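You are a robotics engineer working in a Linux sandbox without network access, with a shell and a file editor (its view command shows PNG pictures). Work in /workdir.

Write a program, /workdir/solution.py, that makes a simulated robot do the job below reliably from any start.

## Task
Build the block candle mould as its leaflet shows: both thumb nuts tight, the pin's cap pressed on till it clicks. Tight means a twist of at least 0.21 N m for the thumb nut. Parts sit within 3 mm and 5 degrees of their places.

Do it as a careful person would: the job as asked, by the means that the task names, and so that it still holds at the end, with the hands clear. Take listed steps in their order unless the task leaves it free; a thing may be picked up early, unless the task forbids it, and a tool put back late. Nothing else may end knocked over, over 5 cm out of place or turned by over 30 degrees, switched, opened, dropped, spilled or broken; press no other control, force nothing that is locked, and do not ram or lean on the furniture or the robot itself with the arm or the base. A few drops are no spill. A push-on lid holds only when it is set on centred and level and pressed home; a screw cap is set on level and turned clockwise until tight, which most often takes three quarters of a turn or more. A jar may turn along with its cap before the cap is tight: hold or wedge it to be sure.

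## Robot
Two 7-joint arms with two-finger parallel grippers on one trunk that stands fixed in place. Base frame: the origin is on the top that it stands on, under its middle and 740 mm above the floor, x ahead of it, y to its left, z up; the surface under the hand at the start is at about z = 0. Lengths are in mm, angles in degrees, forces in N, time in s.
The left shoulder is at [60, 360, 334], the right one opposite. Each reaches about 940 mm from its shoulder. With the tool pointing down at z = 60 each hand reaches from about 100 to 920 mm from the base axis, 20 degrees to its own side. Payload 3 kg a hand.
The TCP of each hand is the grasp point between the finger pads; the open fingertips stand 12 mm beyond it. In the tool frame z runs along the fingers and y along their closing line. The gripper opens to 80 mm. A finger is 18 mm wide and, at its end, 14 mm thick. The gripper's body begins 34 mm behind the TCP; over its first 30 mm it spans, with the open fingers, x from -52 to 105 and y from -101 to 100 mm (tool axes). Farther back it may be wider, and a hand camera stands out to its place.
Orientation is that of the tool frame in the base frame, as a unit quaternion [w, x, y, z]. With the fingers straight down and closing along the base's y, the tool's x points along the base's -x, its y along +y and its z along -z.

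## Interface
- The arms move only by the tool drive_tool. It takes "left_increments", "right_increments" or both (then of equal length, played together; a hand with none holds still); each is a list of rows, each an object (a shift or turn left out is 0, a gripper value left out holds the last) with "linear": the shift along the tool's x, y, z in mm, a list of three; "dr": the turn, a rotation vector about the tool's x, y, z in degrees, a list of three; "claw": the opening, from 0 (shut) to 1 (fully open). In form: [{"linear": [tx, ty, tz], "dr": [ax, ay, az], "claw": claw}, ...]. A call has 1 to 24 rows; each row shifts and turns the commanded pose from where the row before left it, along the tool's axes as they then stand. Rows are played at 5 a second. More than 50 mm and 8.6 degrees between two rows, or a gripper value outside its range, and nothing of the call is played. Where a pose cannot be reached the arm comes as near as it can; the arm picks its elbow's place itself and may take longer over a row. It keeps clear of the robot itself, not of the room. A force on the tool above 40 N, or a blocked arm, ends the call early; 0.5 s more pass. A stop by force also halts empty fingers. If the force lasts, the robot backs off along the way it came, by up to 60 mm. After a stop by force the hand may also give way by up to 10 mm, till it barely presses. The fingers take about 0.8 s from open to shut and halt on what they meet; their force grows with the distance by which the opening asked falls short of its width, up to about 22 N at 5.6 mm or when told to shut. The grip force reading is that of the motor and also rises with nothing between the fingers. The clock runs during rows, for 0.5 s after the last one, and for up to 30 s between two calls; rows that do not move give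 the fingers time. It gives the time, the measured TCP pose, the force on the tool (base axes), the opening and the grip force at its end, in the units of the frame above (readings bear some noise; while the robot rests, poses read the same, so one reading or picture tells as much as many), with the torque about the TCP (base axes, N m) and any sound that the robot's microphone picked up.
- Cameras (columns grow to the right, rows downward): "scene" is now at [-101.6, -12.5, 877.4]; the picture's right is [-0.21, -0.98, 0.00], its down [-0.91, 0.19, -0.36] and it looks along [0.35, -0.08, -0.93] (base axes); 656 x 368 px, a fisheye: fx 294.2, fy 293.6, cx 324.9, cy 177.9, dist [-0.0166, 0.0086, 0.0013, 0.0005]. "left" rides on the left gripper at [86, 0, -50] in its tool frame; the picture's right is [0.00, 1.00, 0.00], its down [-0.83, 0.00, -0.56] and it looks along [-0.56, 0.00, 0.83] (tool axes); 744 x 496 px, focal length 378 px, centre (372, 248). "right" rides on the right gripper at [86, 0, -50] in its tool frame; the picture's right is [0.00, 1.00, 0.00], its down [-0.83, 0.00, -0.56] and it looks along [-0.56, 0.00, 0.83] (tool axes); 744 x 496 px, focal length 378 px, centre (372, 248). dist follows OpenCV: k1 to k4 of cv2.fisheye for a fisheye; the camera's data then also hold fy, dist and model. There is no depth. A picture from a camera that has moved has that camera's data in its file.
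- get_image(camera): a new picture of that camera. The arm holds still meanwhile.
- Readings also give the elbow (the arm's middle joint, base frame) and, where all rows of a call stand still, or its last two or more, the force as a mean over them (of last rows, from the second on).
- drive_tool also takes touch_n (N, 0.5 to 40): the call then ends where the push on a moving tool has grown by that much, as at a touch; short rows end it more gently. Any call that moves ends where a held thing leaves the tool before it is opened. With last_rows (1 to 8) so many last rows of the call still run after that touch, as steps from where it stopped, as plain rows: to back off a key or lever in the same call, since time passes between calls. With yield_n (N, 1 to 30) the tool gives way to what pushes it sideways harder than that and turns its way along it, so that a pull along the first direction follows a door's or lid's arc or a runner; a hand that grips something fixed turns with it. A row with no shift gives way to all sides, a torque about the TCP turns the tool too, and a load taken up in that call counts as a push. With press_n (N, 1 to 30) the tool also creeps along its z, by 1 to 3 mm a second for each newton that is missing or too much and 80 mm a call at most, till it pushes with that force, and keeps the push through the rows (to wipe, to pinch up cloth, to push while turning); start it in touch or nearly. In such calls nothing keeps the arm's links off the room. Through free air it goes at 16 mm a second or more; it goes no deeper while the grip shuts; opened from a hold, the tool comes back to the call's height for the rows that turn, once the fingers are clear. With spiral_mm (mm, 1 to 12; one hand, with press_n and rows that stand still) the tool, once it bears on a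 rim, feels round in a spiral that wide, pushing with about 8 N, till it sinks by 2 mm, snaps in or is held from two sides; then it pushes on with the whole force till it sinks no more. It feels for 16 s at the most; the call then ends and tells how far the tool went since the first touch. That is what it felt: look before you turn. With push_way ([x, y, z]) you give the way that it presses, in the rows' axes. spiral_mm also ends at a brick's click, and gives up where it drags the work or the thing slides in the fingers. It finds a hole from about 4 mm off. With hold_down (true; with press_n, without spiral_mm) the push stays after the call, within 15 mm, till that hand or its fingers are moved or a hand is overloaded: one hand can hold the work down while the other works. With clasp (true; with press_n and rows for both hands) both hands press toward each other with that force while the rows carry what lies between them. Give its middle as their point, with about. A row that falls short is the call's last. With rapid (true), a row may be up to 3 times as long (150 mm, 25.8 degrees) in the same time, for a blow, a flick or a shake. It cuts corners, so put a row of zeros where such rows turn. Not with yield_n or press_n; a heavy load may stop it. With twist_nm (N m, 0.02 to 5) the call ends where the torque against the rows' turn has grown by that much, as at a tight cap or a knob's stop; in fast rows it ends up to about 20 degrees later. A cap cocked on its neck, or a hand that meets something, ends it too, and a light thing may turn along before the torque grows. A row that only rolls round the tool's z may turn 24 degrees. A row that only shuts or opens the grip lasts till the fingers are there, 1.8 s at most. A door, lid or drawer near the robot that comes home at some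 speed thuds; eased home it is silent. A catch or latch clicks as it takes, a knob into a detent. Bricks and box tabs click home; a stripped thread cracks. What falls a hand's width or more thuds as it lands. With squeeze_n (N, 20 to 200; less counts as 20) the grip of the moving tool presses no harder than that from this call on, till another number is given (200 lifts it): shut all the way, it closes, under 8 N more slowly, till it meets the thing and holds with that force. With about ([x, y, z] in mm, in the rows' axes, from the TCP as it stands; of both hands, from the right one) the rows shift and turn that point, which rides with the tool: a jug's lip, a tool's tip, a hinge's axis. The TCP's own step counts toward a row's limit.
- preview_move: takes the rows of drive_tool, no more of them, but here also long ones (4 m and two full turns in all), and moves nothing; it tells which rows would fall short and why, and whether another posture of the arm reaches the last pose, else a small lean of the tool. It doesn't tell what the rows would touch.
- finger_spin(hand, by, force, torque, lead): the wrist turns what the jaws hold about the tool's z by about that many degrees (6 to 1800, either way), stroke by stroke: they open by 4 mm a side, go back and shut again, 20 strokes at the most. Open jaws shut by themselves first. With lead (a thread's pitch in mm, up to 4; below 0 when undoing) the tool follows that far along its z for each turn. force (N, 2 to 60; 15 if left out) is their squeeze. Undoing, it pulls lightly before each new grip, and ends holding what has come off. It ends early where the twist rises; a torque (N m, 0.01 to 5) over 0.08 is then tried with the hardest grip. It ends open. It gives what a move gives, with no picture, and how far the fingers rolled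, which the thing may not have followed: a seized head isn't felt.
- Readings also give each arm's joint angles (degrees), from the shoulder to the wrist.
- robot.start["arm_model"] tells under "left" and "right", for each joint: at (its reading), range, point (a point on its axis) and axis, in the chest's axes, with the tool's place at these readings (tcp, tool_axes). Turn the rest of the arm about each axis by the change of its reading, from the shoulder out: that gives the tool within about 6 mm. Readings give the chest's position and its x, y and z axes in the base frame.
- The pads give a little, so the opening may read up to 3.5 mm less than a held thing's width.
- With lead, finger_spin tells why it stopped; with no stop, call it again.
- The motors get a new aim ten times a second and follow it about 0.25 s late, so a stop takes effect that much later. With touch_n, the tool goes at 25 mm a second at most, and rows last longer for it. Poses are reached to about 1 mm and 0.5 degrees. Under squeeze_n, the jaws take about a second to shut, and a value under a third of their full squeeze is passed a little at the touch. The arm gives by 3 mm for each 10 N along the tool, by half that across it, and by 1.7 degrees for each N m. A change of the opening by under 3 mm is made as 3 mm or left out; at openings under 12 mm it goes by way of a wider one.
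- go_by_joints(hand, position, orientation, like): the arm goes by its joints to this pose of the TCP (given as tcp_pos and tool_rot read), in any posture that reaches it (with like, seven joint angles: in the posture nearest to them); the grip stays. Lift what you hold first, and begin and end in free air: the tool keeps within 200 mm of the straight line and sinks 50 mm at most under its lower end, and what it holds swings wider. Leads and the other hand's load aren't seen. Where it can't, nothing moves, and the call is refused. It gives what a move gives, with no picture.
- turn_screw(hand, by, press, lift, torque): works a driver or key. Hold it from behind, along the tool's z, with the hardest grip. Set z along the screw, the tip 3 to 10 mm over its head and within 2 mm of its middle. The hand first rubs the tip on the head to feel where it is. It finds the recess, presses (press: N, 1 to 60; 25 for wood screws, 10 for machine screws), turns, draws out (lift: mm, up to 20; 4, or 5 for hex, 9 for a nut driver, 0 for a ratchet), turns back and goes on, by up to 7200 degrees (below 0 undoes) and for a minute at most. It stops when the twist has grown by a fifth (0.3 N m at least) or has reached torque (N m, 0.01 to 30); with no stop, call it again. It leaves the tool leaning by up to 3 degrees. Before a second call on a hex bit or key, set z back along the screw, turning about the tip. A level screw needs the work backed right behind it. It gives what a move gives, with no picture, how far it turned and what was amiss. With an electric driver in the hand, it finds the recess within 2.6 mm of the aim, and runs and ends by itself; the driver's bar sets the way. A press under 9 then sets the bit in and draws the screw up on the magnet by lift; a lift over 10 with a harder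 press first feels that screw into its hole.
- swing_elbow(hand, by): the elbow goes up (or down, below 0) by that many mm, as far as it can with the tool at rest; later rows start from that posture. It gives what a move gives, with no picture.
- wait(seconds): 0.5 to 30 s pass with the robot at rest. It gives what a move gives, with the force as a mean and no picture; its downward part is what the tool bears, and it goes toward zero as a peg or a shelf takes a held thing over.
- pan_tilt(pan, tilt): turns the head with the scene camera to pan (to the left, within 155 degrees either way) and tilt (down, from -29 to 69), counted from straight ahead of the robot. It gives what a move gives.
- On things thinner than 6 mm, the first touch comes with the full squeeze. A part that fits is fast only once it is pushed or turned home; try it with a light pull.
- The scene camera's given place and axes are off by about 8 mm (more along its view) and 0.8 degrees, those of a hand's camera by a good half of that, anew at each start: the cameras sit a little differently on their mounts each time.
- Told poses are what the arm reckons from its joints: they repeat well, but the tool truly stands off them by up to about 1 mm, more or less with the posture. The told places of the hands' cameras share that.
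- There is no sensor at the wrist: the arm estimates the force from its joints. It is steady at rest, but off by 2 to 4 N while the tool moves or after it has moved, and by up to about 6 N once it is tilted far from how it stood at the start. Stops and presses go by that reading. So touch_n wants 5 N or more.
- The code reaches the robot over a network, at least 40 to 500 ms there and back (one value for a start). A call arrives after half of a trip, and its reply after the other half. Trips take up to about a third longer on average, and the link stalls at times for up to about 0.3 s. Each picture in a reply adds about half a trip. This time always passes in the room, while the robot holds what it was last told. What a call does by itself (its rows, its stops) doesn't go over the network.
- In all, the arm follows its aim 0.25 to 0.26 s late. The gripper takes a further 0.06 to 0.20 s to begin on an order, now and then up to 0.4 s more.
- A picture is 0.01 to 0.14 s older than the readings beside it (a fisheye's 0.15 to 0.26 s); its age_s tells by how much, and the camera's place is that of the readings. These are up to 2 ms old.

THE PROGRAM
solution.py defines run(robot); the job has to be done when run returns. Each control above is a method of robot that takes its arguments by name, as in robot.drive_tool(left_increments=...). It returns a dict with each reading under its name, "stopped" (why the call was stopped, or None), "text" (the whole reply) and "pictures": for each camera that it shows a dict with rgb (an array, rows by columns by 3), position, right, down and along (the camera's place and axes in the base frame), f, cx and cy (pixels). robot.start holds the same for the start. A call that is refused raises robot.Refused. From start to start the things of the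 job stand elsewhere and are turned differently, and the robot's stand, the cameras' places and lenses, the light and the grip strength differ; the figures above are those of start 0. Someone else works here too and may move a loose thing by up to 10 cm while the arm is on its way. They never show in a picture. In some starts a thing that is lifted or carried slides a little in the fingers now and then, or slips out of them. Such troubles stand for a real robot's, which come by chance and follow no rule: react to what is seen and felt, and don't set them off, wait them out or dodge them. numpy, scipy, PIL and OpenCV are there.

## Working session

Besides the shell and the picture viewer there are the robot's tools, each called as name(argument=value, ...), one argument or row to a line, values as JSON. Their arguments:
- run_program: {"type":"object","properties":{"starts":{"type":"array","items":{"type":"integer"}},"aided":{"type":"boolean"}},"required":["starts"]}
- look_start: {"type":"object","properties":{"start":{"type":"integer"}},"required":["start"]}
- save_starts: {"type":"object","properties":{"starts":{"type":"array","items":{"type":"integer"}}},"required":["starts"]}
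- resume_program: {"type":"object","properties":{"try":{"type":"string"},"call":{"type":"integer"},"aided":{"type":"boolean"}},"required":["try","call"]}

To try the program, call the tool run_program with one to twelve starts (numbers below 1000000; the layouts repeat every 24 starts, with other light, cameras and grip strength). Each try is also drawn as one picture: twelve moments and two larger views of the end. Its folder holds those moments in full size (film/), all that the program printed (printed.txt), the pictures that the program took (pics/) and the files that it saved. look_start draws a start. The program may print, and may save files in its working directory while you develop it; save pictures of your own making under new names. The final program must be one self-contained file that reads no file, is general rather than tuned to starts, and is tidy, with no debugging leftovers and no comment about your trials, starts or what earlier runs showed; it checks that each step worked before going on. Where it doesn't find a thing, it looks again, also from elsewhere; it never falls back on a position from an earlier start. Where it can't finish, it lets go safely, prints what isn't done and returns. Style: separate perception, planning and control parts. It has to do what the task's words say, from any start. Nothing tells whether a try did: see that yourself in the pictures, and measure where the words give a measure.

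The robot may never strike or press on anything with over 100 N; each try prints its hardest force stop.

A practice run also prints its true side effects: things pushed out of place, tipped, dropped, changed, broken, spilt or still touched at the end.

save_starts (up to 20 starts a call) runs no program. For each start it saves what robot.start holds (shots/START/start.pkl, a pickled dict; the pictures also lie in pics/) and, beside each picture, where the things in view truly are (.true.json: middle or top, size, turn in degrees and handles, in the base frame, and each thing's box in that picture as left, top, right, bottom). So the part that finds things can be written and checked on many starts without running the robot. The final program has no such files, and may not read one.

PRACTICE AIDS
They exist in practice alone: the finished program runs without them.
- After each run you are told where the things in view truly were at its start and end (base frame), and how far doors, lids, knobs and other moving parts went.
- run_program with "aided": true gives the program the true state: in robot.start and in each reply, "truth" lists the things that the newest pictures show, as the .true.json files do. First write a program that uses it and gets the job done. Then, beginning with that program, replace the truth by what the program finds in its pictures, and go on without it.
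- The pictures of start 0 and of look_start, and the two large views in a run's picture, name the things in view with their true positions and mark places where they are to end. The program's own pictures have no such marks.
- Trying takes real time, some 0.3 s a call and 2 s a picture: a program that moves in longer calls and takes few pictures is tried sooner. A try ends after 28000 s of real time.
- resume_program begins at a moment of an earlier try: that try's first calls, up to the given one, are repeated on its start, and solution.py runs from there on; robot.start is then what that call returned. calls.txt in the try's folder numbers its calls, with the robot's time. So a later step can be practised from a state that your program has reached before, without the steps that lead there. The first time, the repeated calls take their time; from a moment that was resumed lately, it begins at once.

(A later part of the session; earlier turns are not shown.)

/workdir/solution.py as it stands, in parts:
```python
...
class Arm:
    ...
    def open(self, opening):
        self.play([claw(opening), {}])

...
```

```bash
cd /workdir; cat src/60_control*
```

```text
# ================================================================================================
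# Control
# ================================================================================================

class Link:
    """The connection to the robot. It keeps the latest readings and counts the clicks that were heard."""

    def __init__(self, robot):
        self.robot, self.readings, self.clicks = robot, robot.start, 0

    def call(self, name, **arguments):
        try:
            reply = getattr(self.robot, name)(**arguments)
        except self.robot.Refused as refusal:
            raise Refusal(f'{name} was refused: {refusal}') from None
        if 'clock' in reply:
            self.readings = reply
        sounds = ' '.join(line for line in reply['text'].splitlines() if line.startswith('heard'))
        self.clicks += 'snap' in sounds or 'click' in sounds
        return reply


def camera_pose(picture):
    pose = shift(*picture['position'])
    pose[:3, :3] = Rotation.from_matrix(np.c_[picture['right'], picture['down'], picture['along']]).as_matrix()
    return pose


def tool_pose(readings, side):
    pose = shift(*readings[f'{side}_tcp_pos'])
    pose[:3, :3] = Rotation.from_quat(np.roll(readings[f'{side}_tool_rot'], -1)).as_matrix()
    return pose


def rows_through(poses):
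    """The rows that take the tool from the first pose through the others."""
    steps = [as_step(inverse(start) @ end) for start, end in zip(poses, poses[1:])]
    return [{'linear': step[:3].tolist(), 'dr': step[3:].tolist()} for step in steps]


def claw(opening):
    return {'claw': float(np.clip(opening / 80, 0, 1))}


class Arm:
    """One arm with its gripper and its camera."""

    def __init__(self, link, side, model, told_mount):
        self.link, self.side, self.model = link, side, model
        self.told_mount, self.mount, self.zeros, self.calibrated = told_mount, told_mount, np.zeros(7), False
        self.grip = None

    def reading(self, name):
        return np.array(self.link.readings[f'{self.side}_{name}'], float)

    @property
    def posture(self):
        return self.reading('joint angles')

    @property
    def tool(self):
        """The tool's pose as told, corrected for the errors of the joints' zeros."""
        return tool_pose(self.link.readings, self.side) @ self.model.strays(self.posture, self.zeros)[0]

    @property
    def opening(self):
        return float(self.reading('gripper_width'))

    def look(self):
        """A new picture. The tool's turn is taken from the camera's axes, which are told more finely."""
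        if self.has_lost_part:
            raise Trouble(f'the fingers of the {self.side} hand have closed to {self.opening:.0f} mm')
        picture = self.link.call('get_image', camera=self.side)['pictures'][self.side]
        tool = camera_pose(picture) @ inverse(self.told_mount)
        tool[:3, 3] = self.reading('tcp_pos')
        tool = tool @ self.model.strays(self.posture, self.zeros)[0]
        view = View(picture, tool, self.mount, self.opening, self.posture)
        return view if self.grip is None else self.grip.watch(view)

    def correct(self, views):
        """Applies the calibration to pictures that were taken before it."""
        for view in views:
            view.mount = self.model.strays(view.posture, self.zeros)[0] @ self.mount

    @property
    def has_lost_part(self):
        return self.grip is not None and abs(self.opening - self.grip.opening) > min(3, self.grip.opening / 2)

    @property
    def load(self):
        """Points on the part in the hand, in the tool's frame, or None."""
        return self.grip and carry(self.grip.pose, self.grip.thing.kind.shape.skin[::5])

    def play(self, rows, **options):
        return self.link.call('drive_tool', **{f'{self.side}_increments': rows}, **options)

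    def drive(self, poses, **options):
        """Moves the tool through poses, one to a row. Gives why it was stopped, or None."""
        rows = rows_through([self.tool, *poses])
        for first in range(0, len(rows), 24):
            stopped = self.play(rows[first:first + 24], **options)['stopped']
            if stopped:
                return stopped
        return None

    def can_reach(self, poses):
        rows = rows_through([self.tool, *poses])
        return 'fall short' not in self.link.call('preview_move', **{f'{self.side}_increments': rows})['text']

    def glide(self, goal, pace=12.0, **options):
        """Moves the tool in a straight line through free air and lets it come to rest."""
        for _ in range(2):
            stopped = self.drive([*between(self.tool, goal, pace, 5), goal], **options)
            arrived = is_near(self.tool, goal, 2, 1.5)
            if stopped and not (arrived and 'touch_n' in options):
                raise (Trouble if self.has_lost_part else Bump)(f'the {self.side} hand was stopped: {stopped}')
            if arrived:
                return
        if not is_near(self.tool, goal, 4, 2.5):
            raise Shortfall(f'the {self.side} hand fell short of its aim')

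    def approach(self, pose, points, within=0.35):
        """Comes down onto a pose, anew till some points of the tool's frame are plumb over their aims.

        The joints stick on short steps, so each correction is made on a way up and down again.
        """
        for _ in range(6):
            miss = np.linalg.norm((carry(self.tool, points) - carry(pose, points))[:, :2], axis=1).max()
            if miss <= within:
                break
            aim = self.tool @ nudge((1 if miss > 1 else 0.7) * as_step(inverse(self.tool) @ pose))
            self.drive([shift(z=height) @ aim for height in (3, 6, 4, 2, 0)])

    def lower(self, depth, pace=2.0, **options):
        """Moves the aim straight down, or up for a depth below 0. Gives why it was stopped, or None."""
        return self.drive(between(self.tool, shift(z=-depth) @ self.tool, pace), **options)

    def sink(self, height, pace=2.0, **options):
        """Moves straight down to a height and eases off if it is held up. Gives how far above that it is."""
        stopped = self.lower(self.tool[2, 3] - height, pace, **options)
        short = self.tool[2, 3] - height
        if short > 1.5 and not stopped:
            self.lower(1 - short)
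        return short

    def feel(self, reach, force):
        """Presses down and feels round in a spiral for a hole."""
        self.play([{}] * 2, press_n=force, spiral_mm=reach, push_way=(-self.tool[2, :3]).tolist())

    def press(self, height, force):
        """Presses down in short steps, no lower than a height, till something clicks, and eases off."""
        clicks, idle, aim = self.link.clicks, self.reading('wrist_force')[2], self.tool[2, 3]
        while self.link.clicks == clicks and self.reading('wrist_force')[2] - idle < force and aim > height - 25:
            aim -= 1.2
            if self.lower(1.2):
                return
            if self.tool[2, 3] < height:
                break
        self.lower(min(aim - self.tool[2, 3], 0), 4)

    def haul(self, step):
        """Drags what the hand holds through a level step, so as not to bear down on it. Gives how far it went."""
        start, aim, grip, idle = self.tool, self.tool[:3, 3], self.opening, self.reading('wrist_force')[2]
        for _ in range(16):
            left = (step - (self.tool - start)[:3, 3]) * [1, 1, 0]
            if left @ unit(step) < 3 or self.opening < grip - 3:
                break
            rise = min((self.reading('wrist_force')[2] - idle) / 5, start[2, 3] + 1 - self.tool[2, 3])
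            move = 5 * unit(left) + UP * np.clip(rise, -1, 1.5)
            stopped = self.drive(between(self.tool, shift(*move) @ self.tool, 2))
            aim = self.tool[:3, 3] if stopped else aim + move
        self.drive([shift(*self.tool[:3, 3] - aim) @ self.tool])
        return (self.tool - start)[:3, 3] * [1, 1, 0]

    def drag(self, step):
        """Bears lightly on what lies under the fingertips and slides it through a level step. Gives how far."""
        self.sink(self.tool[2, 3] - 12, touch_n=6)
        start = self.tool
        self.drive(between(start, shift(*step) @ start, 4), press_n=8, push_way=(-start[2, :3]).tolist())
        return (self.tool - start)[:3, 3] * [1, 1, 0]

    def swing(self, posture):
        pose = self.model.frames(posture)[-1][0]
        quaternion = np.roll(Rotation.from_matrix(pose[:3, :3]).as_quat(), 1)
        reply = self.link.call('go_by_joints', hand=self.side, position=pose[:3, 3].tolist(),
                               orientation=quaternion.tolist(), like=posture.tolist())
        if reply['stopped']:
            raise Trouble(f'the {self.side} arm was stopped: {reply["stopped"]}')

    def open(self, opening):
        self.play([claw(opening), {}])

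    def shut(self):
        self.open(0)


class Wrench:
    """Turns a nut clockwise with the hardest grip, stroke by stroke, from the pose that the hand has."""

    def __init__(self, arm, axis, opening):
        self.arm, self.axis, self.start, self.opening = arm, axis, arm.tool, opening
        self.push = 0.0  # the force on the hand at the end of the last turn

    def stroke(self, angle=STROKE, **options):
        """Grips, turns, lets go and turns back. Gives whether a twist ended the turn."""
        arm, poses = self.arm, stroke_poses(self.axis, self.start, angle)
        poses = [shift(z=-down) @ pose for down, pose in zip(np.linspace(0, 0.7, len(poses)), poses)]
        if not is_near(arm.tool, self.start, 1.8, 2):
            arm.glide(self.start)
        stopped = arm.play([claw(0), *rows_through(poses)], **options)['stopped']
        width, self.push = arm.opening, np.linalg.norm(arm.reading('wrist_force'))
        log('  stroke', options, stopped, width, round(self.push), round(yaw_of(self.start @ inverse(arm.tool))))
        if stopped:
            poses = [*stroke_poses(self.axis, self.start, yaw_of(self.start @ inverse(arm.tool)))[:-1], arm.tool]
        arm.play([claw(self.opening), *rows_through(poses[::-1])])
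        if self.push > 22 or abs(width - 26.5) > 3:
            raise Trouble(f'the grip on a nut was {width:.0f} mm wide and pushed with {self.push:.0f} N')
        return bool(stopped)

    def tighten(self, gap, twist):
        """Runs the nut down through a gap and draws it on till the fingers slip. Gives whether it took the twist."""
        for _ in range(int((min(gap, THREAD) - 1.2) / LEAD * 360 / STROKE)):
            self.stroke()
        felt = []
        while len(felt) < 24 and sum(felt[-4:]) < 3:
            felt.append(self.stroke(twist_nm=twist))
        for _ in range(3):
            self.stroke(0.6 * STROKE)
            if self.push > 10:  # the fingers roll off the nut, and would drag the mould along
                break
        return sum(felt[-4:]) >= 3


class Pilot:
    """Takes the arms through free air and along routes. One arm works while the other is parked."""

    def __init__(self, arms, planner):
        self.arms, self.planner, self.working, self.route = arms, planner, arms['right'], None

    def begin(self):
        for arm in self.arms.values():
            arm.glide(shift(-60, 0, max(400 - arm.tool[2, 3], 0)) @ arm.tool, pace=30)
        self.arms['left'].swing(PARKED['left'])

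    def park(self):
        self.travel(self.working, PARKED[self.working.side])

    def travel(self, arm, posture):
        if self.working is not arm:
            self.park()
            self.working = arm
        start = arm.posture
        way = self.planner.way(arm.side, start, posture, arm.load)
        if way is None:
            raise Refusal(f'there is no free way for the {arm.side} arm')
        for end in way:
            for stage in np.linspace(start, end, int(np.abs(end - start)[:6].max() / 70) + 2)[1:]:
                self.swing(arm, start, stage)
                start = stage

    def swing(self, arm, start, end, splits=2):
        """A swing by the joints. One that the robot refuses is made in halves."""
        try:
            arm.swing(end)
        except Refusal:
            if not splits:
                raise
            self.swing(arm, start, (start + end) / 2, splits - 1)
            self.swing(arm, (start + end) / 2, end, splits - 1)

    def enter(self, route):
        """Goes to a route's gate and has the robot check the way down from there and up again."""
        arm, way = self.arms[route.side], [route.above, route.lifted, route.work, *route.stroke[::-4][::-1]]
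        try:
            self.travel(arm, route.posture)
            arm.play([{}])
            if not arm.can_reach([*way, *way[-2::-1], route.gate]):
                raise Refusal(f'the {arm.side} arm would fall short on its way down')
        except Refusal:
            self.planner.refused.append(route)
            raise
        self.route = route

    def leave(self, until='gate'):
        """Goes straight up and then back along the route that was entered, if any."""
        arm, route = self.working, self.route
        if route is not None:
            stages = [(shift(z=route.lifted[2, 3] - arm.tool[2, 3]) @ arm.tool, 6), (route.above, 12)]
            for goal, pace in stages + [(route.gate, 20)] * (until == 'gate'):
                if goal is route.gate or arm.tool[2, 3] < goal[2, 3] - 3:
                    with contextlib.suppress(Shortfall):
                        arm.glide(goal, pace)
            if until == 'gate':
                self.route = None
```

```bash
cd /workdir; cat src/80_job*
```

```text
# ================================================================================================
# The job
# ================================================================================================

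TIGHT = 0.21  # N m
PATIENCE = 9.0  # the effort after which a step is given up; each try counts 0.3, and its trouble more
GRIP_PUSH = 23.0  # the hardest push on the cap through the grip; the fingers slip on it beyond that


class Builder:
    """Goes through the leaflet's steps, checks each, and tries again where one did not work."""

    def __init__(self, robot, start):
        self.link, self.scene, self.arms = Link(robot), Scene(), {}
        for side in ARM_COSTS:
            model = ArmModel(start['arm_model'][side], np.array(start['chest position']))
            told_mount = inverse(tool_pose(start, side)) @ camera_pose(start['pictures'][side])
            self.arms[side] = Arm(self.link, side, model, told_mount)
        self.planner = Planner(self.scene, {side: arm.model for side, arm in self.arms.items()})
        self.pilot = Pilot(self.arms, self.planner)
        self.lookout = Lookout(self.scene, self.planner, self.pilot)
        self.seats, self.roomier, self.effort, self.upset = [], [], Counter(), False

    @property
    def grip(self):
        return next((arm.grip for arm in self.arms.values() if arm.grip), None)

    def build(self):
        if not self.seats:
            self.pilot.begin()
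            self.lookout.survey()
            self.seats = leaflet_steps(*self.scene.all_of(BASE))
            checkpoint(self, 'survey')
        self.roomier = self.planner.elbow_room(self.seats[0].on)
        for chore in (self.make_room, self.clear_the_way) * (not self.seats[0].part):
            with contextlib.suppress(GivenUp):
                while not self.attempt(chore):
                    pass
        while due := [seat for seat in self.seats if not seat.done and not self.can_wait(seat)]:
            self.attempt(self.advance, due[0])
            checkpoint(self, due[0])

    def can_wait(self, seat):
        """Whether a nut has been tried so often that the rest of the job is better done without it."""
        return seat.kind is NUT and self.effort[self.advance, seat] > PATIENCE

    def attempt(self, action, *arguments):
        """Makes one try at something, or else the look round that trouble has called for. Gives whether it is done.

        A way that the robot refused is just planned anew.
        """
        task = action, *arguments
        if self.effort[task] > PATIENCE:
            raise GivenUp('one step has failed too often')
        try:
            if self.upset:
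                self.recover()
                return False
            self.effort[task] += 0.3
            action(*arguments)
            return True
        except Trouble as trouble:
            print(f'Trouble: {trouble}.')
            if self.pilot.route:
                self.planner.refused += [self.pilot.route] * trouble.blame
            self.effort[task] += trouble.weight or 0.3 * self.upset
            self.upset |= not isinstance(trouble, Refusal)
            return False

    def recover(self):
        """Takes the hand clear, finds whatever has moved or fallen, and notes which seats have lost their parts."""
        self.withdraw()
        self.lookout.look_round(self.seats)
        for seat in self.seats:
            if seat.part and seat.misfit(seat.part) > 2:
                print(f'The {seat.kind.name} is no longer in its place.')
                seat.part, seat.fast = None, False
        self.upset = False

    def withdraw(self):
        for arm in self.arms.values():
            if arm.has_lost_part:
                thing, arm.grip = arm.grip.thing, None
                print(f'The {thing.kind.name} is no longer in the fingers.')
                thing.put(upright(*arm.tool[:2, 3]))
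                thing.astray = True
                self.scene.things.append(thing)
        self.pilot.leave()

    def wind_up(self):
        """Sets down what is still in a hand, parks the arms, and tells what isn't done."""
        for step in (self.withdraw, self.put_away, self.withdraw, self.pilot.park):
            try:
                step()
            except Trouble as trouble:
                print(f'Trouble: {trouble}.')
        undone = [f'the {seat.kind.name} is not {"fast" if seat.part else "in its place"}'
                  for seat in self.seats if not seat.done] if self.seats else ['nothing is built']
        print(f'Not done: {", ".join(undone)}.' if undone else 'The mould is built.')

    def clear_the_way(self):
        """Moves the small parts that the mould would shut in, or that lie too near the robot for their last move."""
        for kind in (NUT, CAP):
            seats = [seat for seat in self.seats if seat.kind is kind]
            filled = self.seats[:self.seats.index(seats[0])]
            for thing in [self.grip.thing] if self.grip else self.scene.all_of(kind):
                if thing.kind is kind and (self.grip or not self.planner.direct(thing, seats, None, filled)):
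                    move = self.planner.relay(thing, seats, self.grip, filled)
                    if move:
                        self.carry_out(move)

    def advance(self, seat):
        """Does the next thing toward having a part in a seat, and fast."""
        if self.grip and (seat.part or self.grip.thing.kind is not seat.kind):
            self.put_away()
        elif seat.part:
            (self.tighten if seat.kind is NUT else self.push_home)(seat)
        elif not self.accept(seat):
            self.bring_nearer(seat)
            self.accept(seat)

    def spare(self, kind):
        return [thing for thing in self.scene.all_of(kind) if all(thing is not seat.part for seat in self.seats)]

    def accept(self, seat):
        """Counts a seat as filled if the pictures have shown a part well in it."""
        for thing in self.spare(seat.kind):
            if seat.misfit(thing) <= 1:
                seat.part, thing.place, thing.on = thing, inverse(seat.on.pose) @ thing.anchor, seat.on
        return seat.part is not None

    def bring_nearer(self, seat):
        """Moves a part to a seat or toward it: the one in the hand, else one that is out of place, else any."""
        spare = [self.grip.thing] if self.grip else self.spare(seat.kind)
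        strays = [thing for thing in spare if thing.fallen or apart(thing.pose, seat.pose) < 30]
        for things in (strays, [thing for thing in spare if thing not in strays]):
            move = self.planner.move(things, [seat], self.grip)
            if move:
                return self.carry_out(move)
            for thing in things:
                drag = None if self.grip or thing.on else self.planner.drag(thing)
                if drag:
                    self.effort[self.advance, seat] += 1
                    return self.drag_out(thing, *drag)
        raise NoWay(f'neither arm has a way to take the {seat.kind.name} to its place')

    def drag_out(self, thing, step, access):
        """Slides a part that no hand can take into the open, and looks where it has got to."""
        log('DRAG', thing.kind.name, thing.middle.round(), step.round())
        arm, _, _ = self.reach(thing, access)
        thing.put(shift(*arm.drag(step)) @ thing.pose)
        thing.astray = True
        self.pilot.leave()
        self.lookout.hunt(thing, self.seats)

    def put_away(self):
        """Sets down the part in the hand, if there is one."""
        if self.grip:
            thing, planner = self.grip.thing, self.planner
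            move = (planner.direct(thing, planner.free_spots(thing), self.grip)
                    or planner.direct(thing, planner.bare_spots(thing), self.grip)
                    or planner.tip_over(thing, self.grip))
            if move is None:
                raise NoWay(f'there is no place to set the {thing.kind.name} down')
            self.carry_out(move)

    def carry_out(self, move):
        log('MOVE', move.thing.kind.name, move.bring.side, 'at', move.hold.pose[:3, 3], 'lean', round(tilt_of(move.hold.pose @ FINGERS_DOWN)),
            'drop', move.drop, 'cost', round(move.cost, 1), 'to', move.seat.pose[:3, 3], move.seat.on and move.seat.on.kind.name)
        arm = self.ready(move.bring.side)
        if not arm.grip:
            self.fetch(arm, move)
            if arm.grip.hold is not move.hold:
                return self.carry_out(self.planner.move([move.thing], [move.seat], arm.grip) or move)
        self.pilot.enter(move.bring)
        if move.seat.on:
            self.fit_in(arm, move)
        else:
            self.set_down(arm, move)
        self.let_go(arm, move)

    def ready(self, side):
        """An arm, with its camera calibrated on the nearer of the large things."""
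        arm = self.arms[side]
        if not arm.calibrated:
            large = self.scene.all_of(BASE) + self.scene.all_of(RACK)
            self.lookout.calibrate(arm, min(large, key=lambda thing: apart(thing.pose, shift(*arm.model.shoulder))))
        return arm

    def come_down(self, arm, route, thing):
        """Takes the open hand down a route to a thing, and follows the thing in pictures on the way."""
        planned, views = inverse(thing.pose), []
        for pose in (route.above, route.lifted, route.work):
            views.append(arm.look())
            self.lookout.confirm(views, thing)
            aim = shift(*(thing.pose @ planned @ pose)[:3, 3] - pose[:3, 3]) @ pose
            if thing.kind.period:
                aim = turned_like(aim, yaw_of(thing.pose @ planned))
            if pose is route.work:
                arm.glide(aim, pace=4, touch_n=9)
            else:
                arm.glide(aim)
        return views

    def fetch(self, arm, move):
        thing = move.thing
        arm.open(opening_for(move.hold, True))
        self.pilot.enter(move.fetch)
        self.come_down(arm, move.fetch, thing)
        arm.shut()
        log('  gripped', arm.opening)
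        if abs(arm.opening - move.hold.width + 1.3) > 2.8:
            width = arm.opening
            arm.open(opening_for(move.hold, True))
            raise Trouble(f'the fingers closed to {width:.0f} mm on the {thing.kind.name}')
        arm.grip = Grip(arm.side, thing, move.hold, inverse(arm.tool) @ thing.pose, arm.opening)
        self.scene.things.remove(thing)
        self.pilot.leave()
        arm.look()

    def hover(self, arm, move):
        """Brings a part over its seat by sight. Gives the tool's pose with the part in the seat."""
        seat, route, views, aside = move.seat, move.bring, [arm.look()], []
        marks = [seat.on, *(guide.part for guide in seat.guides)]

        def home():
            pose = arm.grip.pose
            if not seat.kind.period:
                pose = pose @ turn(z=yaw_of(inverse(route.work @ pose) @ seat.pose @ move.twin))
            return seat.mouth @ move.twin @ inverse(pose)

        self.lookout.confirm(views, *marks)
        if marks[-1].kind is PIN:  # the part hides the pin's tip, so the hand looks past it from both sides
            arm.glide(route.above)
            for step in (28, -28):
                arm.drive([*between(arm.tool, route.above @ shift(y=step), 10), route.above @ shift(y=step)])
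                aside.append(arm.look())
        for height in (None, seat.depth + 15, seat.depth + 6):
            arm.glide(route.above if height is None else shift(z=height) @ home(), pace=12 if height is None else 6)
            views = [*views[-2:], arm.look()]
            self.lookout.confirm([*aside, *views], *marks)
        return home()

    def fit_in(self, arm, move):
        """Leads a part into its seat, feeling for the way in if it is held up, and down to its place."""
        seat, home, clicks = move.seat, self.hover(arm, move), self.link.clicks
        corners, level = seat.kind.shape.corners, home[2, 3]
        foot = carry(arm.grip.pose @ inverse(move.twin), corners[corners[:, 2] < 4.5] * bool(seat.kind.period))
        arm.glide(shift(z=seat.depth + 1.5) @ home, pace=2)
        arm.approach(shift(z=seat.depth + 1.5) @ home, foot)
        self.probe(arm, level + max(seat.depth - 4.5, -0.5), 3.5 if seat.kind is CAP else 2.5)
        if seat.kind is BAR:  # it has taken the pin's tip, and now goes over the studs
            over_studs = seat.pose @ inverse(seat.mouth) @ home
            arm.drive(between(arm.tool, shift(z=arm.tool[2, 3] - level) @ over_studs, 1))
            self.probe(arm, level + seat.depth - 10.5, 2.5)
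        for force in (7, 12):
            arm.sink(level + (move.drop or -3), 3 if move.drop > 5 else 1.5, touch_n=force)
            left = arm.tool[2, 3] - level - move.drop
            log('  down', round(left, 1))
            if left <= (3.5 if seat.kind is CAP else 2):
                break
        else:
            arm.grip.stops += 1
            if arm.grip.stops < 2 or seat.kind not in RACKED:  # else it is let go, and the pictures tell how it sits
                raise Trouble(f'the {seat.kind.name} stopped {left:.0f} mm above its place')
        if seat.kind is CAP:
            if self.link.clicks == clicks:
                arm.press(level - 2.5, GRIP_PUSH)
            seat.fast = self.link.clicks > clicks

    @staticmethod
    def probe(arm, height, reach):
        """Takes a part through the mouth of its seat, and feels round for it if the part is held up."""
        short = arm.sink(height)
        log('  probe short', round(short, 1))
        if short > 1.8:
            before = arm.tool  # dev
            arm.feel(reach, 8)
            log('  SPIRAL', as_step(inverse(before) @ arm.tool))
            if arm.tool[2, 3] - height > 2.5:
                raise Trouble(f'the {arm.grip.thing.kind.name} is held up at the mouth of its place')

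    def set_down(self, arm, move):
        route = move.bring
        arm.glide(route.above)
        arm.glide(route.lifted)
        arm.sink(route.work[2, 3] - 1, 3, touch_n=7)

    def let_go(self, arm, move):
        thing, seat = move.thing, move.seat
        arm.open(opening_for(move.hold, False))
        arm.grip = None
        thing.put(seat.mouth, seat.on)
        self.scene.things.append(thing)
        if seat.tilt is not None:  # it comes to rest by itself
            thing.astray = True
            self.pilot.leave()
            return self.lookout.hunt(thing, self.seats)
        self.look_back(arm, thing)
        log('  sits', as_step(inverse(seat.pose) @ thing.pose))

    def look_back(self, arm, thing):
        """Takes the hand away, and checks from two heights how a thing was left. Gives the pictures."""
        try:
            self.pilot.leave('above')
            views = [arm.look()]
            self.pilot.leave()
            views.insert(0, arm.look())
            self.lookout.confirm(views, thing)
        except Trouble:
            thing.astray = True
            raise
        for pin in self.scene.all_of(PIN):
            if thing.kind in RACKED and thing.on and pin.on is thing.on:
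                self.lookout.confirm_upright(views, pin)
        return views

    def reach(self, part, access):
        """Takes a hand to a part that stays on its ground. Gives the arm, its opening and its latest pictures."""
        if access is None:
            raise NoWay(f'neither arm has room to work on the {part.kind.name}')
        hold, route = access
        log('ACCESS', route.side, round(tilt_of(hold.pose @ FINGERS_DOWN)), round(route.cost, 1))
        arm, opening = self.ready(route.side), opening_for(hold, False) if hold.width else 0
        arm.open(opening)
        self.pilot.enter(route)
        return arm, opening, self.come_down(arm, route, part.on or part)

    def make_room(self):
        """Slides the empty base a little way out, where it stands too near the robot to be built on."""
        base = self.seats[0].on
        for step in (place - base.pose[:3, 3] * [1, 1, 0] for place in self.roomier):
            if np.linalg.norm(step) < 9:
                return
            access = self.planner.access(base, base.pose, BASE.holds, along(step))
            if access:
                return self.slide(base, step, access)

    def slide(self, base, step, access):
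        arm, opening, _ = self.reach(base, access)
        arm.shut()
        log('  gripped', arm.opening, step)
        goal = shift(*step) @ base.pose
        base.put(shift(*arm.haul(step)) @ base.pose)
        arm.open(opening)
        self.look_back(arm, base)
        if apart(base.pose, goal) >= 9:
            raise Trouble('the base did not slide all the way')

    def tighten(self, seat):
        """Screws down a nut that sits on its stud, and checks its twist and its height."""
        access = self.planner.access(seat.part, shift(z=-THREAD) @ seat.pose, NUT.holds,
                                     lambda work: stroke_poses(seat.pose, work)[1:])
        arm, opening, views = self.reach(seat.part, access)
        gap = self.lookout.gauge(views, seat.part, shift(z=-THREAD) @ seat.pose, THREAD)
        felt = Wrench(arm, seat.pose, opening).tighten(gap, TIGHT + 0.04)
        views = self.look_back(arm, seat.on)
        gap = self.lookout.gauge(views, seat.part, shift(z=-THREAD) @ seat.pose, THREAD)
        if gap > 2 or not felt:
            raise Trouble(f'a nut stands {gap:.1f} mm over the bar and {"took" if felt else "did not take"} its twist')
        seat.fast = True

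    def push_home(self, seat):
        """Presses with the shut fingers on a cap that sits on the pin, till it clicks."""
        clicks = self.link.clicks
        arm, _, _ = self.reach(seat.part, self.planner.access(seat.part, seat.part.pose, CAP_PUSHES))
        level = arm.tool[2, 3] - 4
        arm.sink(level - 1)
        arm.press(level - 4, 36)
        self.pilot.leave()
        seat.fast = self.link.clicks > clicks
        if not seat.fast:
            raise Trouble('the cap did not click')


def run(robot):
    builder = Builder(robot, robot.start)
    try:
        builder.build()
    except (Impasse, Trouble) as reason:
        print(f'Giving up: {reason}.')
    except (ArithmeticError, LookupError, ValueError) as error:
        print(f'Giving up: a reckoning failed with {error!r}.')
    builder.wind_up()
```

```bash
cd /workdir; sed -n 140,232p src/50_planner.py
```

```text
    return thing.kind.holds + (holds_as_it_lies(thing, clutter) if thing.fallen else [])


def presses_on(thing):
    """Ways to set the shut fingertips on a part as it lies, on its middle or toward its corners."""
    skin, found, spots = carry(thing.pose, thing.kind.shape.skin), [], [thing.middle]
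    for spot in thing.middle + 0.6 * (carry(thing.pose, thing.kind.shape.corners) - thing.middle):
        if all(np.linalg.norm((spot - other)[:2]) > 20 for other in spots):
            spots.append(spot)
    for rank, spot in enumerate(spots):
        top = shift(*spot[:2], skin[np.linalg.norm((skin - spot)[:, :2], axis=1) < 17, 2].max(initial=0))
        found += [Hold(inverse(thing.pose) @ top @ hold.pose, 0, hold.cost + 2 * bool(rank))
                  for hold in DRAGS if hand_is_clear(skin, [top @ hold.pose], 0)]
    return found


def on_table(kind, pose):
    """A part's pose, moved till the part rests on the table with its middle over the origin."""
    return shift(*-carry(pose, [0, 0, kind.height / 2])[:2], -carry(pose, kind.shape.skin)[:, 2].min()) @ pose


def tipped(kind, hold, tilt):
    """How a hand can set a part on the table so near to a tilt that it falls that way: one pose, or none."""
    leeway, drop = (14, 0.5) if tilt else (32, 5)
    poses = [FINGERS_DOWN @ turn(y=pitch) @ inverse(hold.pose) for pitch in range(-40, 71, 2)]
    for pose in sorted(poses, key=lambda pose: abs(tilt_of(pose) - tilt)):
        if abs(tilt_of(pose) - tilt) > leeway:
            break
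        for low in (shift(z=height) @ on_table(kind, pose) for height in (0, drop)):
            if hand_is_clear(np.zeros((0, 3)), [low @ hold.pose], opening_for(hold, False)):
                return [low]
    return []


def stroke_poses(axis, start, angle=STROKE):
    """The poses of a tool that turns a nut clockwise about an upright axis."""
    pivot = shift(*axis[:3, 3])
    return [pivot @ turn(z=-turned) @ inverse(pivot) @ start
            for turned in np.linspace(0, angle, int(abs(angle) / 7.6) + 2)]


def along(step):
    """The motion of a tool that goes through a step, as a function of its first pose."""
    return lambda start: between(start, shift(*step) @ start, 10)


class Planner:
    """Chooses the arm, the hold and the arm's postures for each move of a part."""

    def __init__(self, scene, models):
        self.scene, self.models = scene, models
        self.refused = []  # the routes that the robot said it can't follow
        self.other_arm = {side: models[other].balls(PARKED[other]) for side, other in itertools.permutations(models)}

    def gaps(self, side, postures, clutter):
        """For each posture, the arm's gaps to its own body, to the other arm and to the room's things."""
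        model = self.models[side]
        balls = model.balls(postures)
        room, links = -box_distance(balls, [ROOM])[..., 0], (model.LINK_OF >= 3) & (model.LINK_OF <= 6)
        clear = np.minimum(balls[:, links, 2] - 12, clutter.distance(balls[:, links]) - 7)
        room[:, links] = np.minimum(room[:, links], clear)
        return np.c_[model.own_gap(balls), model.gap_to_arm(balls, self.other_arm[side]),
                     (room - model.RADII)[:, model.LINK_OF >= 3].min(axis=1)]

    def strain(self, side, postures, clutter):
        """How awkward each posture is; infinite where the arm is at a limit or too near anything."""
        model, strain = self.models[side], np.full(len(postures), np.inf)
        usable = np.nan_to_num(model.slack(postures).min(axis=1)) >= 1.5
        if usable.any():
            postures = postures[usable]
            agility = np.linalg.svd(model.jacobians(postures)[1], compute_uv=False)[:, -1]
            gaps = self.gaps(side, postures, clutter) - [0, 3, 0]
            margins = np.c_[model.slack(postures) / 15, (agility - 15) / 50, (gaps + 2) / [42, 45, 27]]
            costs = 4 * (np.clip(1 - margins, 0, 1) ** 2).sum(axis=1) + np.clip(6 - gaps, 0, 8).sum(axis=1) / 2
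            costs += np.abs(postures[:, [2, 4]]).sum(axis=1) / 300
            strain[usable] = np.where(margins.min(axis=1) > 0, costs, np.inf)
        return strain

    def stances(self, side, pose, clutter):
        """The usable postures for a pose, easiest first, and their strains."""
        postures = self.models[side].postures(pose)
        strain = self.strain(side, postures, clutter)
        order = np.argsort(strain)[:np.isfinite(strain).sum()]
        return postures[order], strain[order]

    def trace(self, side, starts, poses, clutter):
        """Follows poses from several postures. Gives the last postures and the cost of each way."""
        model = self.models[side]
        chain = model.follow(starts, poses)
        worst = self.strain(side, chain.reshape(-1, 7), clutter).reshape(-1, len(starts)).max(axis=0)
        cramped = np.nan_to_num(model.slack(chain)).min(axis=(0, 2)) < 8
        return chain[-1], np.maximum(0.3 * worst, worst - 3) + 2.5 * cramped
```

```bash
cd /workdir; cat dev/world.py dev/t_plan.py dev/t_case.py dev/t_map.py dev/env.py; cat dev/sum.sh; cat dev/sub.py; python3 dev/final.py; python3 -c "import ast;ast.parse(open('solution.py').read())"; wc -l solution.py
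```

```text
exec(open('/workdir/dev/env.py').read())
LL=pickle.load(open('/workdir/dev/layouts.pkl','rb'))
def world(s):
    L=LL[s]; S=Scene(); st=pickle.load(open(f'/workdir/shots/{s}/start.pkl','rb'))
    M={h:ArmModel(st['arm_model'][h],np.array(st['chest position'])) for h in('left','right')}
    for n,k in {'mould base':BASE,'top frame':FRAME,'centring bar':BAR,'mould pad':PAD,'thumb nut':NUT,'pin cap':CAP}.items():
        for e in L[n]: S.things.append(Thing(k,upright(*e[:2],0,e[3])@k.rest))
    for e in L['mould leaflet']+L.get('puzzle leaflet',[(L['mould leaflet'][0][0],L['mould leaflet'][0][1]+560,0,-90)]): S.things.append(Thing(LEAFLET,upright(*e[:2],0,e[3])@shift(y=-96)@LEAFLET.rest))
    P=np.array(L['corner post']); rack=Thing(RACK,upright(*P[:,:2].mean(0),0,P[0,3])@shift(26.5,-78.5)); S.things.append(rack)
    for i,sl in enumerate(rack_slots(rack)):
        if i<5 or i in(5,7,10,12): S.things.append(Thing(sl.kind,sl.place,rack))
    S.table=Table([mkview(pickle.load(open(rundir(s)+f'/{o}.pkl','rb'))[0]) for o in('o1','o2')])
    return S,Planner(S,M)
def pitch_of(hold): return round(np.degrees(np.arcsin(np.clip(-hold.pose[2,0],-1,1))))
KINDS = {k.name: k for k in (BASE, RACK, REST, LEAFLET, PAD, PIN, POST, FLUTED_WALL, SMOOTH_WALL, FRAME, BAR, NUT, CAP)}
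def fromcp(d,tag):
    st=pickle.load(open(sorted(glob.glob(f'/workdir/runs/{d}*'))[0]+f'/cp_{tag}.pkl','rb')); S=Scene(); s0=st['start']
    S.things=[Thing(KINDS[n],p) for n,p,_ in st['things']]
    for t,(_,_,on) in zip(S.things,st['things']): t.on=None if on is None else S.things[on]
    S.table=Table.__new__(Table); S.table._room=st['room'].astype(float)
    return S,Planner(S,{h:ArmModel(s0['arm_model'][h],np.array(s0['chest position'])) for h in('left','right')})
exec(open('/workdir/dev/world.py').read())
import os; LIM=float(os.environ.get("LIM",999))
def show(m): return f'{m.bring.side[0]}{-pitch_of(m.hold) or ""}'+(f'd{m.drop}' if m.drop else '')+f'({m.cost:.0f})'
def acc(P,*a):
    try: r=P.access(*a); return f'{r[1].side[0]}{-pitch_of(r[0])}({r[1].cost:.0f})'
    except Trouble: return 'NONE'
for s in map(int,sys.argv[1:]):
    S,P=world(s); base=S.all_of(BASE)[0]; row=f'{s:2d}'; t=time.time(); steps=leaflet_steps(base)
    step=next((x for x in [p-base.pose[:3,3] for p in P.elbow_room(base)] if np.linalg.norm(x)<LIM and acc(P,base,base.pose,BASE.holds,lambda w:between(w,shift(*x)@w,10))!="NONE"),None)
    if step is not None: row+=f' slide {step.round()} '+acc(P,base,base.pose,BASE.holds,lambda w:between(w,shift(*step)@w,10)); base.put(shift(*step)@base.pose)
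    for kind in (NUT,CAP):
        seats=[x for x in steps if x.kind is kind]; filled=steps[:steps.index(seats[0])]
        for th in S.all_of(kind):
            if not P.direct(th,seats,None,filled):
                m=P.relay(th,seats,None,filled); row+=f' early {kind.name}:'+(show(m) if m else 'NONE')
                if m: th.put(m.seat.pose@m.twin)
    for seat in steps:
        ths=[x for x in S.all_of(seat.kind) if x.on is not base]; row+=f' {seat.kind.name[:2]}:'
        for k in range(3):
            m=P.move(ths[:1] if seat.kind is POST else ths,[seat])
            if not m: row+='NONE'; th=ths[0]; break
            row+=show(m); th=m.thing
            if m.seat is seat: break
            th.put(m.seat.pose@m.twin,m.seat.on); row+='>'
        th.place,th.on=seat.place,base
        if seat.kind is NUT:
            row+="+"+acc(P,th,shift(z=-THREAD)@seat.pose,NUT.holds,lambda w:stroke_poses(seat.pose,w)[1:])
        if seat.kind is CAP: row+='+'+acc(P,th,seat.pose,CAP_PUSHES)
    print(row,round(time.time()-t),flush=True)
# t_case.py case ... : plans cached replay cases (run:kind:back) or t_fall cases (kind/n) to the end
exec(open('/workdir/dev/t_map.py').read())
for a in sys.argv[1:]:
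    if ':' in a: S,P,th,seat=cached(a)
    else: s,S,P,th,seat,steps=case(KINDS[a.split('/')[0]],int(a.split('/')[1]))
    kind=th.kind; out=f'{a} {th.middle.round()} tilt {tilt_of(th.pose):.0f}:'; t=time.time()
    for k in range(7):
        m=P.move([th],[seat])
        if not m:
            t0=time.time(); d=P.drag(th)
            if not d: out+=f' NONE({time.time()-t0:.0f}s)'; break
            out+=f' DRAG{d[0][:2].round()}{d[1][1].side[0]}{tilt_of(d[1][1].work@FINGERS_DOWN):.0f}({d[1][1].cost:.0f},{time.time()-t0:.0f}s)'; p=shift(*d[0])@th.pose
            th.put(settle(kind,p,90) if 45<tilt_of(p)<135 and kind is not PIN else p); continue
        pose=m.seat.pose@m.twin
        out+=f" {m.bring.side[0]}{[round(np.degrees(np.arcsin(np.clip(r.work[2,0],-1,1)))) for r in (m.fetch,m.bring)]}({m.cost:.0f})>{m.seat.on.kind.name if m.seat.on else 'table'}"
        if m.seat is seat: break
        th.put(settle(kind,pose,m.seat.tilt) if m.seat.tilt else upright(*pose[:2,3],0,20) if m.seat.tilt==0 else m.seat.pose if m.seat.on else pose,m.seat.on)
    print(out,f'{time.time()-t:.0f}s',flush=True)
# t_map.py run:kind:back ... : caches replay cases, draws top views
exec(open('/workdir/dev/t_replay.py').read()); exec(open('/workdir/dev/t_fall.py').read())
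def cached(a):
    run,name,back=a.split(':'); kind=KINDS[name]; S,P,L,views,th,mid,seats=replay(run,kind,int(back)); f=f'/workdir/tmp/case_{run}_{name[:4]}.npy'
    if not os.path.exists(f): np.save(f,L.seek(views,th,mid,seats).pose)
    th.put(np.load(f)); th.astray=False
    return S,P,th,next(s for s in seats if s.kind is kind and not s.part)
def topview(S,th,extra=()):
    room=S.table._room; im=np.zeros((750,1380,3),np.uint8); im[:]=np.where(cv2.resize(room,(1380,750))[::-1,::-1,None]>0,(225,245,225),(255,255,255))
    f=lambda p:(int(510-p[1]),int(660-p[0])); cl=S.clutter(th)
    for p in cl.points[np.argsort(cl.points[:,2])][1:]: cv2.circle(im,f(p),2,(int(max(0,200-p[2]*2)),int(max(0,200-p[2]*2)),200 if p[2]<40 else 60),-1)
    for p in carry(th.pose,th.kind.shape.skin): cv2.circle(im,f(p),2,(0,180,0),-1)
    for p in extra: cv2.circle(im,f(p),5,(255,0,0),-1)
    for c in ((60,-360),(60,360),(-20,0)): cv2.circle(im,f(c),90 if c[1] else 55,(0,0,0),1)
    return cv2.resize(im,None,fx=0.55,fy=0.55,interpolation=cv2.INTER_AREA)
if sys.argv[0].endswith('t_map.py'):
    ims=[]
    for a in sys.argv[1:]:
        if ':' in a: S,P,th,seat=cached(a)
        else: s,S,P,th,seat,steps=case(KINDS[a.split('/')[0]],int(a.split('/')[1]))
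        ims.append(topview(S,th,[s.pose[:3,3] for s in P.bare_spots(th)]))
    grid(ims,2)
import glob,pickle,time,json,sys
for f in sorted(glob.glob('/workdir/src/*.py')): exec(compile(open(f).read(),f,'exec'))
exec(open('/workdir/dev/lay.py').read())
np.set_printoptions(linewidth=200,suppress=True,precision=2)
def cam_of(p):
    T=np.eye(4); T[:3,:3]=Rotation.from_matrix(np.c_[p['right'],p['down'],p['along']]).as_matrix(); T[:3,3]=p['position']; return T
NOM=shift(86,0,-50); NOM[:3,:3]=np.array([[0,1,0],[-.829,0,-.559],[-.559,0,.829]]).T
def mkview(r,corr=np.zeros(6),opening=80):
    p=list(r['pictures'].values())[0]; return View(p,cam_of(p)@inverse(NOM),NOM@nudge(corr),opening)
def draw(view,items,scale=1,crop=None,blockers=(),gain=1.2):
    """items: (shape,pose); crop=(world point, half size px)"""
    if crop is None: M=np.array([[scale,0,(scale-1)/2],[0,scale,(scale-1)/2]],float); size=(int(744*scale),int(496*scale))
    else:
        c=view.pixels(np.array(crop[0],float)); h=crop[1]; M=np.array([[scale,0,-(c[0]-h)*scale],[0,scale,-(c[1]-h)*scale]]); size=(int(2*h*scale),)*2
    im=cv2.warpAffine(np.clip(view.rgb[:,:,::-1]*gain,0,255).astype(np.uint8),M,size,flags=cv2.INTER_CUBIC)
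    for (sh,pose),col in zip(items,itertools.cycle([(0,0,255),(0,255,0),(255,0,0),(0,255,255),(255,0,255)])):
        P,_=view.outline(sh,pose,blockers)
        for p in view.pixels(carry(pose,P))@M[:,:2].T+M[:,2]: cv2.circle(im,(int(p[0]*16),int(p[1]*16)),12,col,-1,cv2.LINE_AA,4)
    return np.ascontiguousarray(im[::-1,::-1])
def grid(ims,cols,out='/workdir/tmp/m.png'):
    h=max(i.shape[0] for i in ims); w=max(i.shape[1] for i in ims)
    ims=[cv2.copyMakeBorder(i,0,h-i.shape[0],0,w-i.shape[1],0) for i in ims]; ims+=[ims[0]*0]*(-len(ims)%cols)
    cv2.imwrite(out,np.vstack([np.hstack(ims[i:i+cols]) for i in range(0,len(ims),cols)]))
def log(*a): pass
#!/bin/bash
# sum.sh run_prefix : one line per move, only with anything unusual
for d in /workdir/runs/$1*; do echo "== $(basename $d)"; python3 - $d/log.txt <<'P'
import sys,re
out=[];cur=None
for l in open(sys.argv[1]):
    l=re.sub(r' +',' ',l.rstrip()).replace('[ ','[').replace(' ]',']')
    if l.startswith('MOVE '):
        m=re.match(r'MOVE (.*) (left|right) at .* lean (\d+) drop (\d+) cost ([\d.]+) to .* (\w+)$',l)
        out.append(f"{m[1][:4]}:{m[2][0]}{m[3] if m[3]!='0' else ''}{'d'+m[4] if m[4]!='0' else ''}({float(m[5]):.0f}){'' if m[6]=='base' else '>'+m[6]}")
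    elif l.startswith(' probe'):
        if float(l.split()[-1])>1.3: out.append('p'+l.split()[-1])
    elif l.startswith(' down'):
        if abs(float(l.split()[-1]))>1.5: out.append('dn'+l.split()[-1])
    elif l.startswith((' sits',' SLID',' SPIRAL',' MOVED')):
        v=[float(x) for x in re.search(r'\[(.*)\]',l)[1].split()]
        if max(map(abs,v))>1.5 or 'SPIRAL' in l: out.append(l.split('[')[0].strip()+str([round(x,1) for x in v]).replace(',',''))
    elif l.startswith('## Trouble') and 'fall short' in l: out.append('REF')
    elif l.startswith(('##','cpu')): out.append('{'+l[:110].replace('## ','')+'}')
    elif l.startswith((' SEEK','calibrated','INJECT')): out.append('<'+l.strip()[:120].replace('calibrated ','')+'>') if not l.startswith('cal') or float(l.split()[3])>0.4 else 0
    elif l.startswith('ACCESS'): out.append('A:'+l[7]+''.join(l.split()[2:3]))
print(' '.join(out))
P
done
def sub(f,a,b):
    import glob
    f=glob.glob(f'/workdir/src/{f}*')[0]
    s=open(f).read(); assert s.count(a)==1,(f,a,s.count(a)); open(f,'w').write(s.replace(a,b))
2569 lines
2568 solution.py
```

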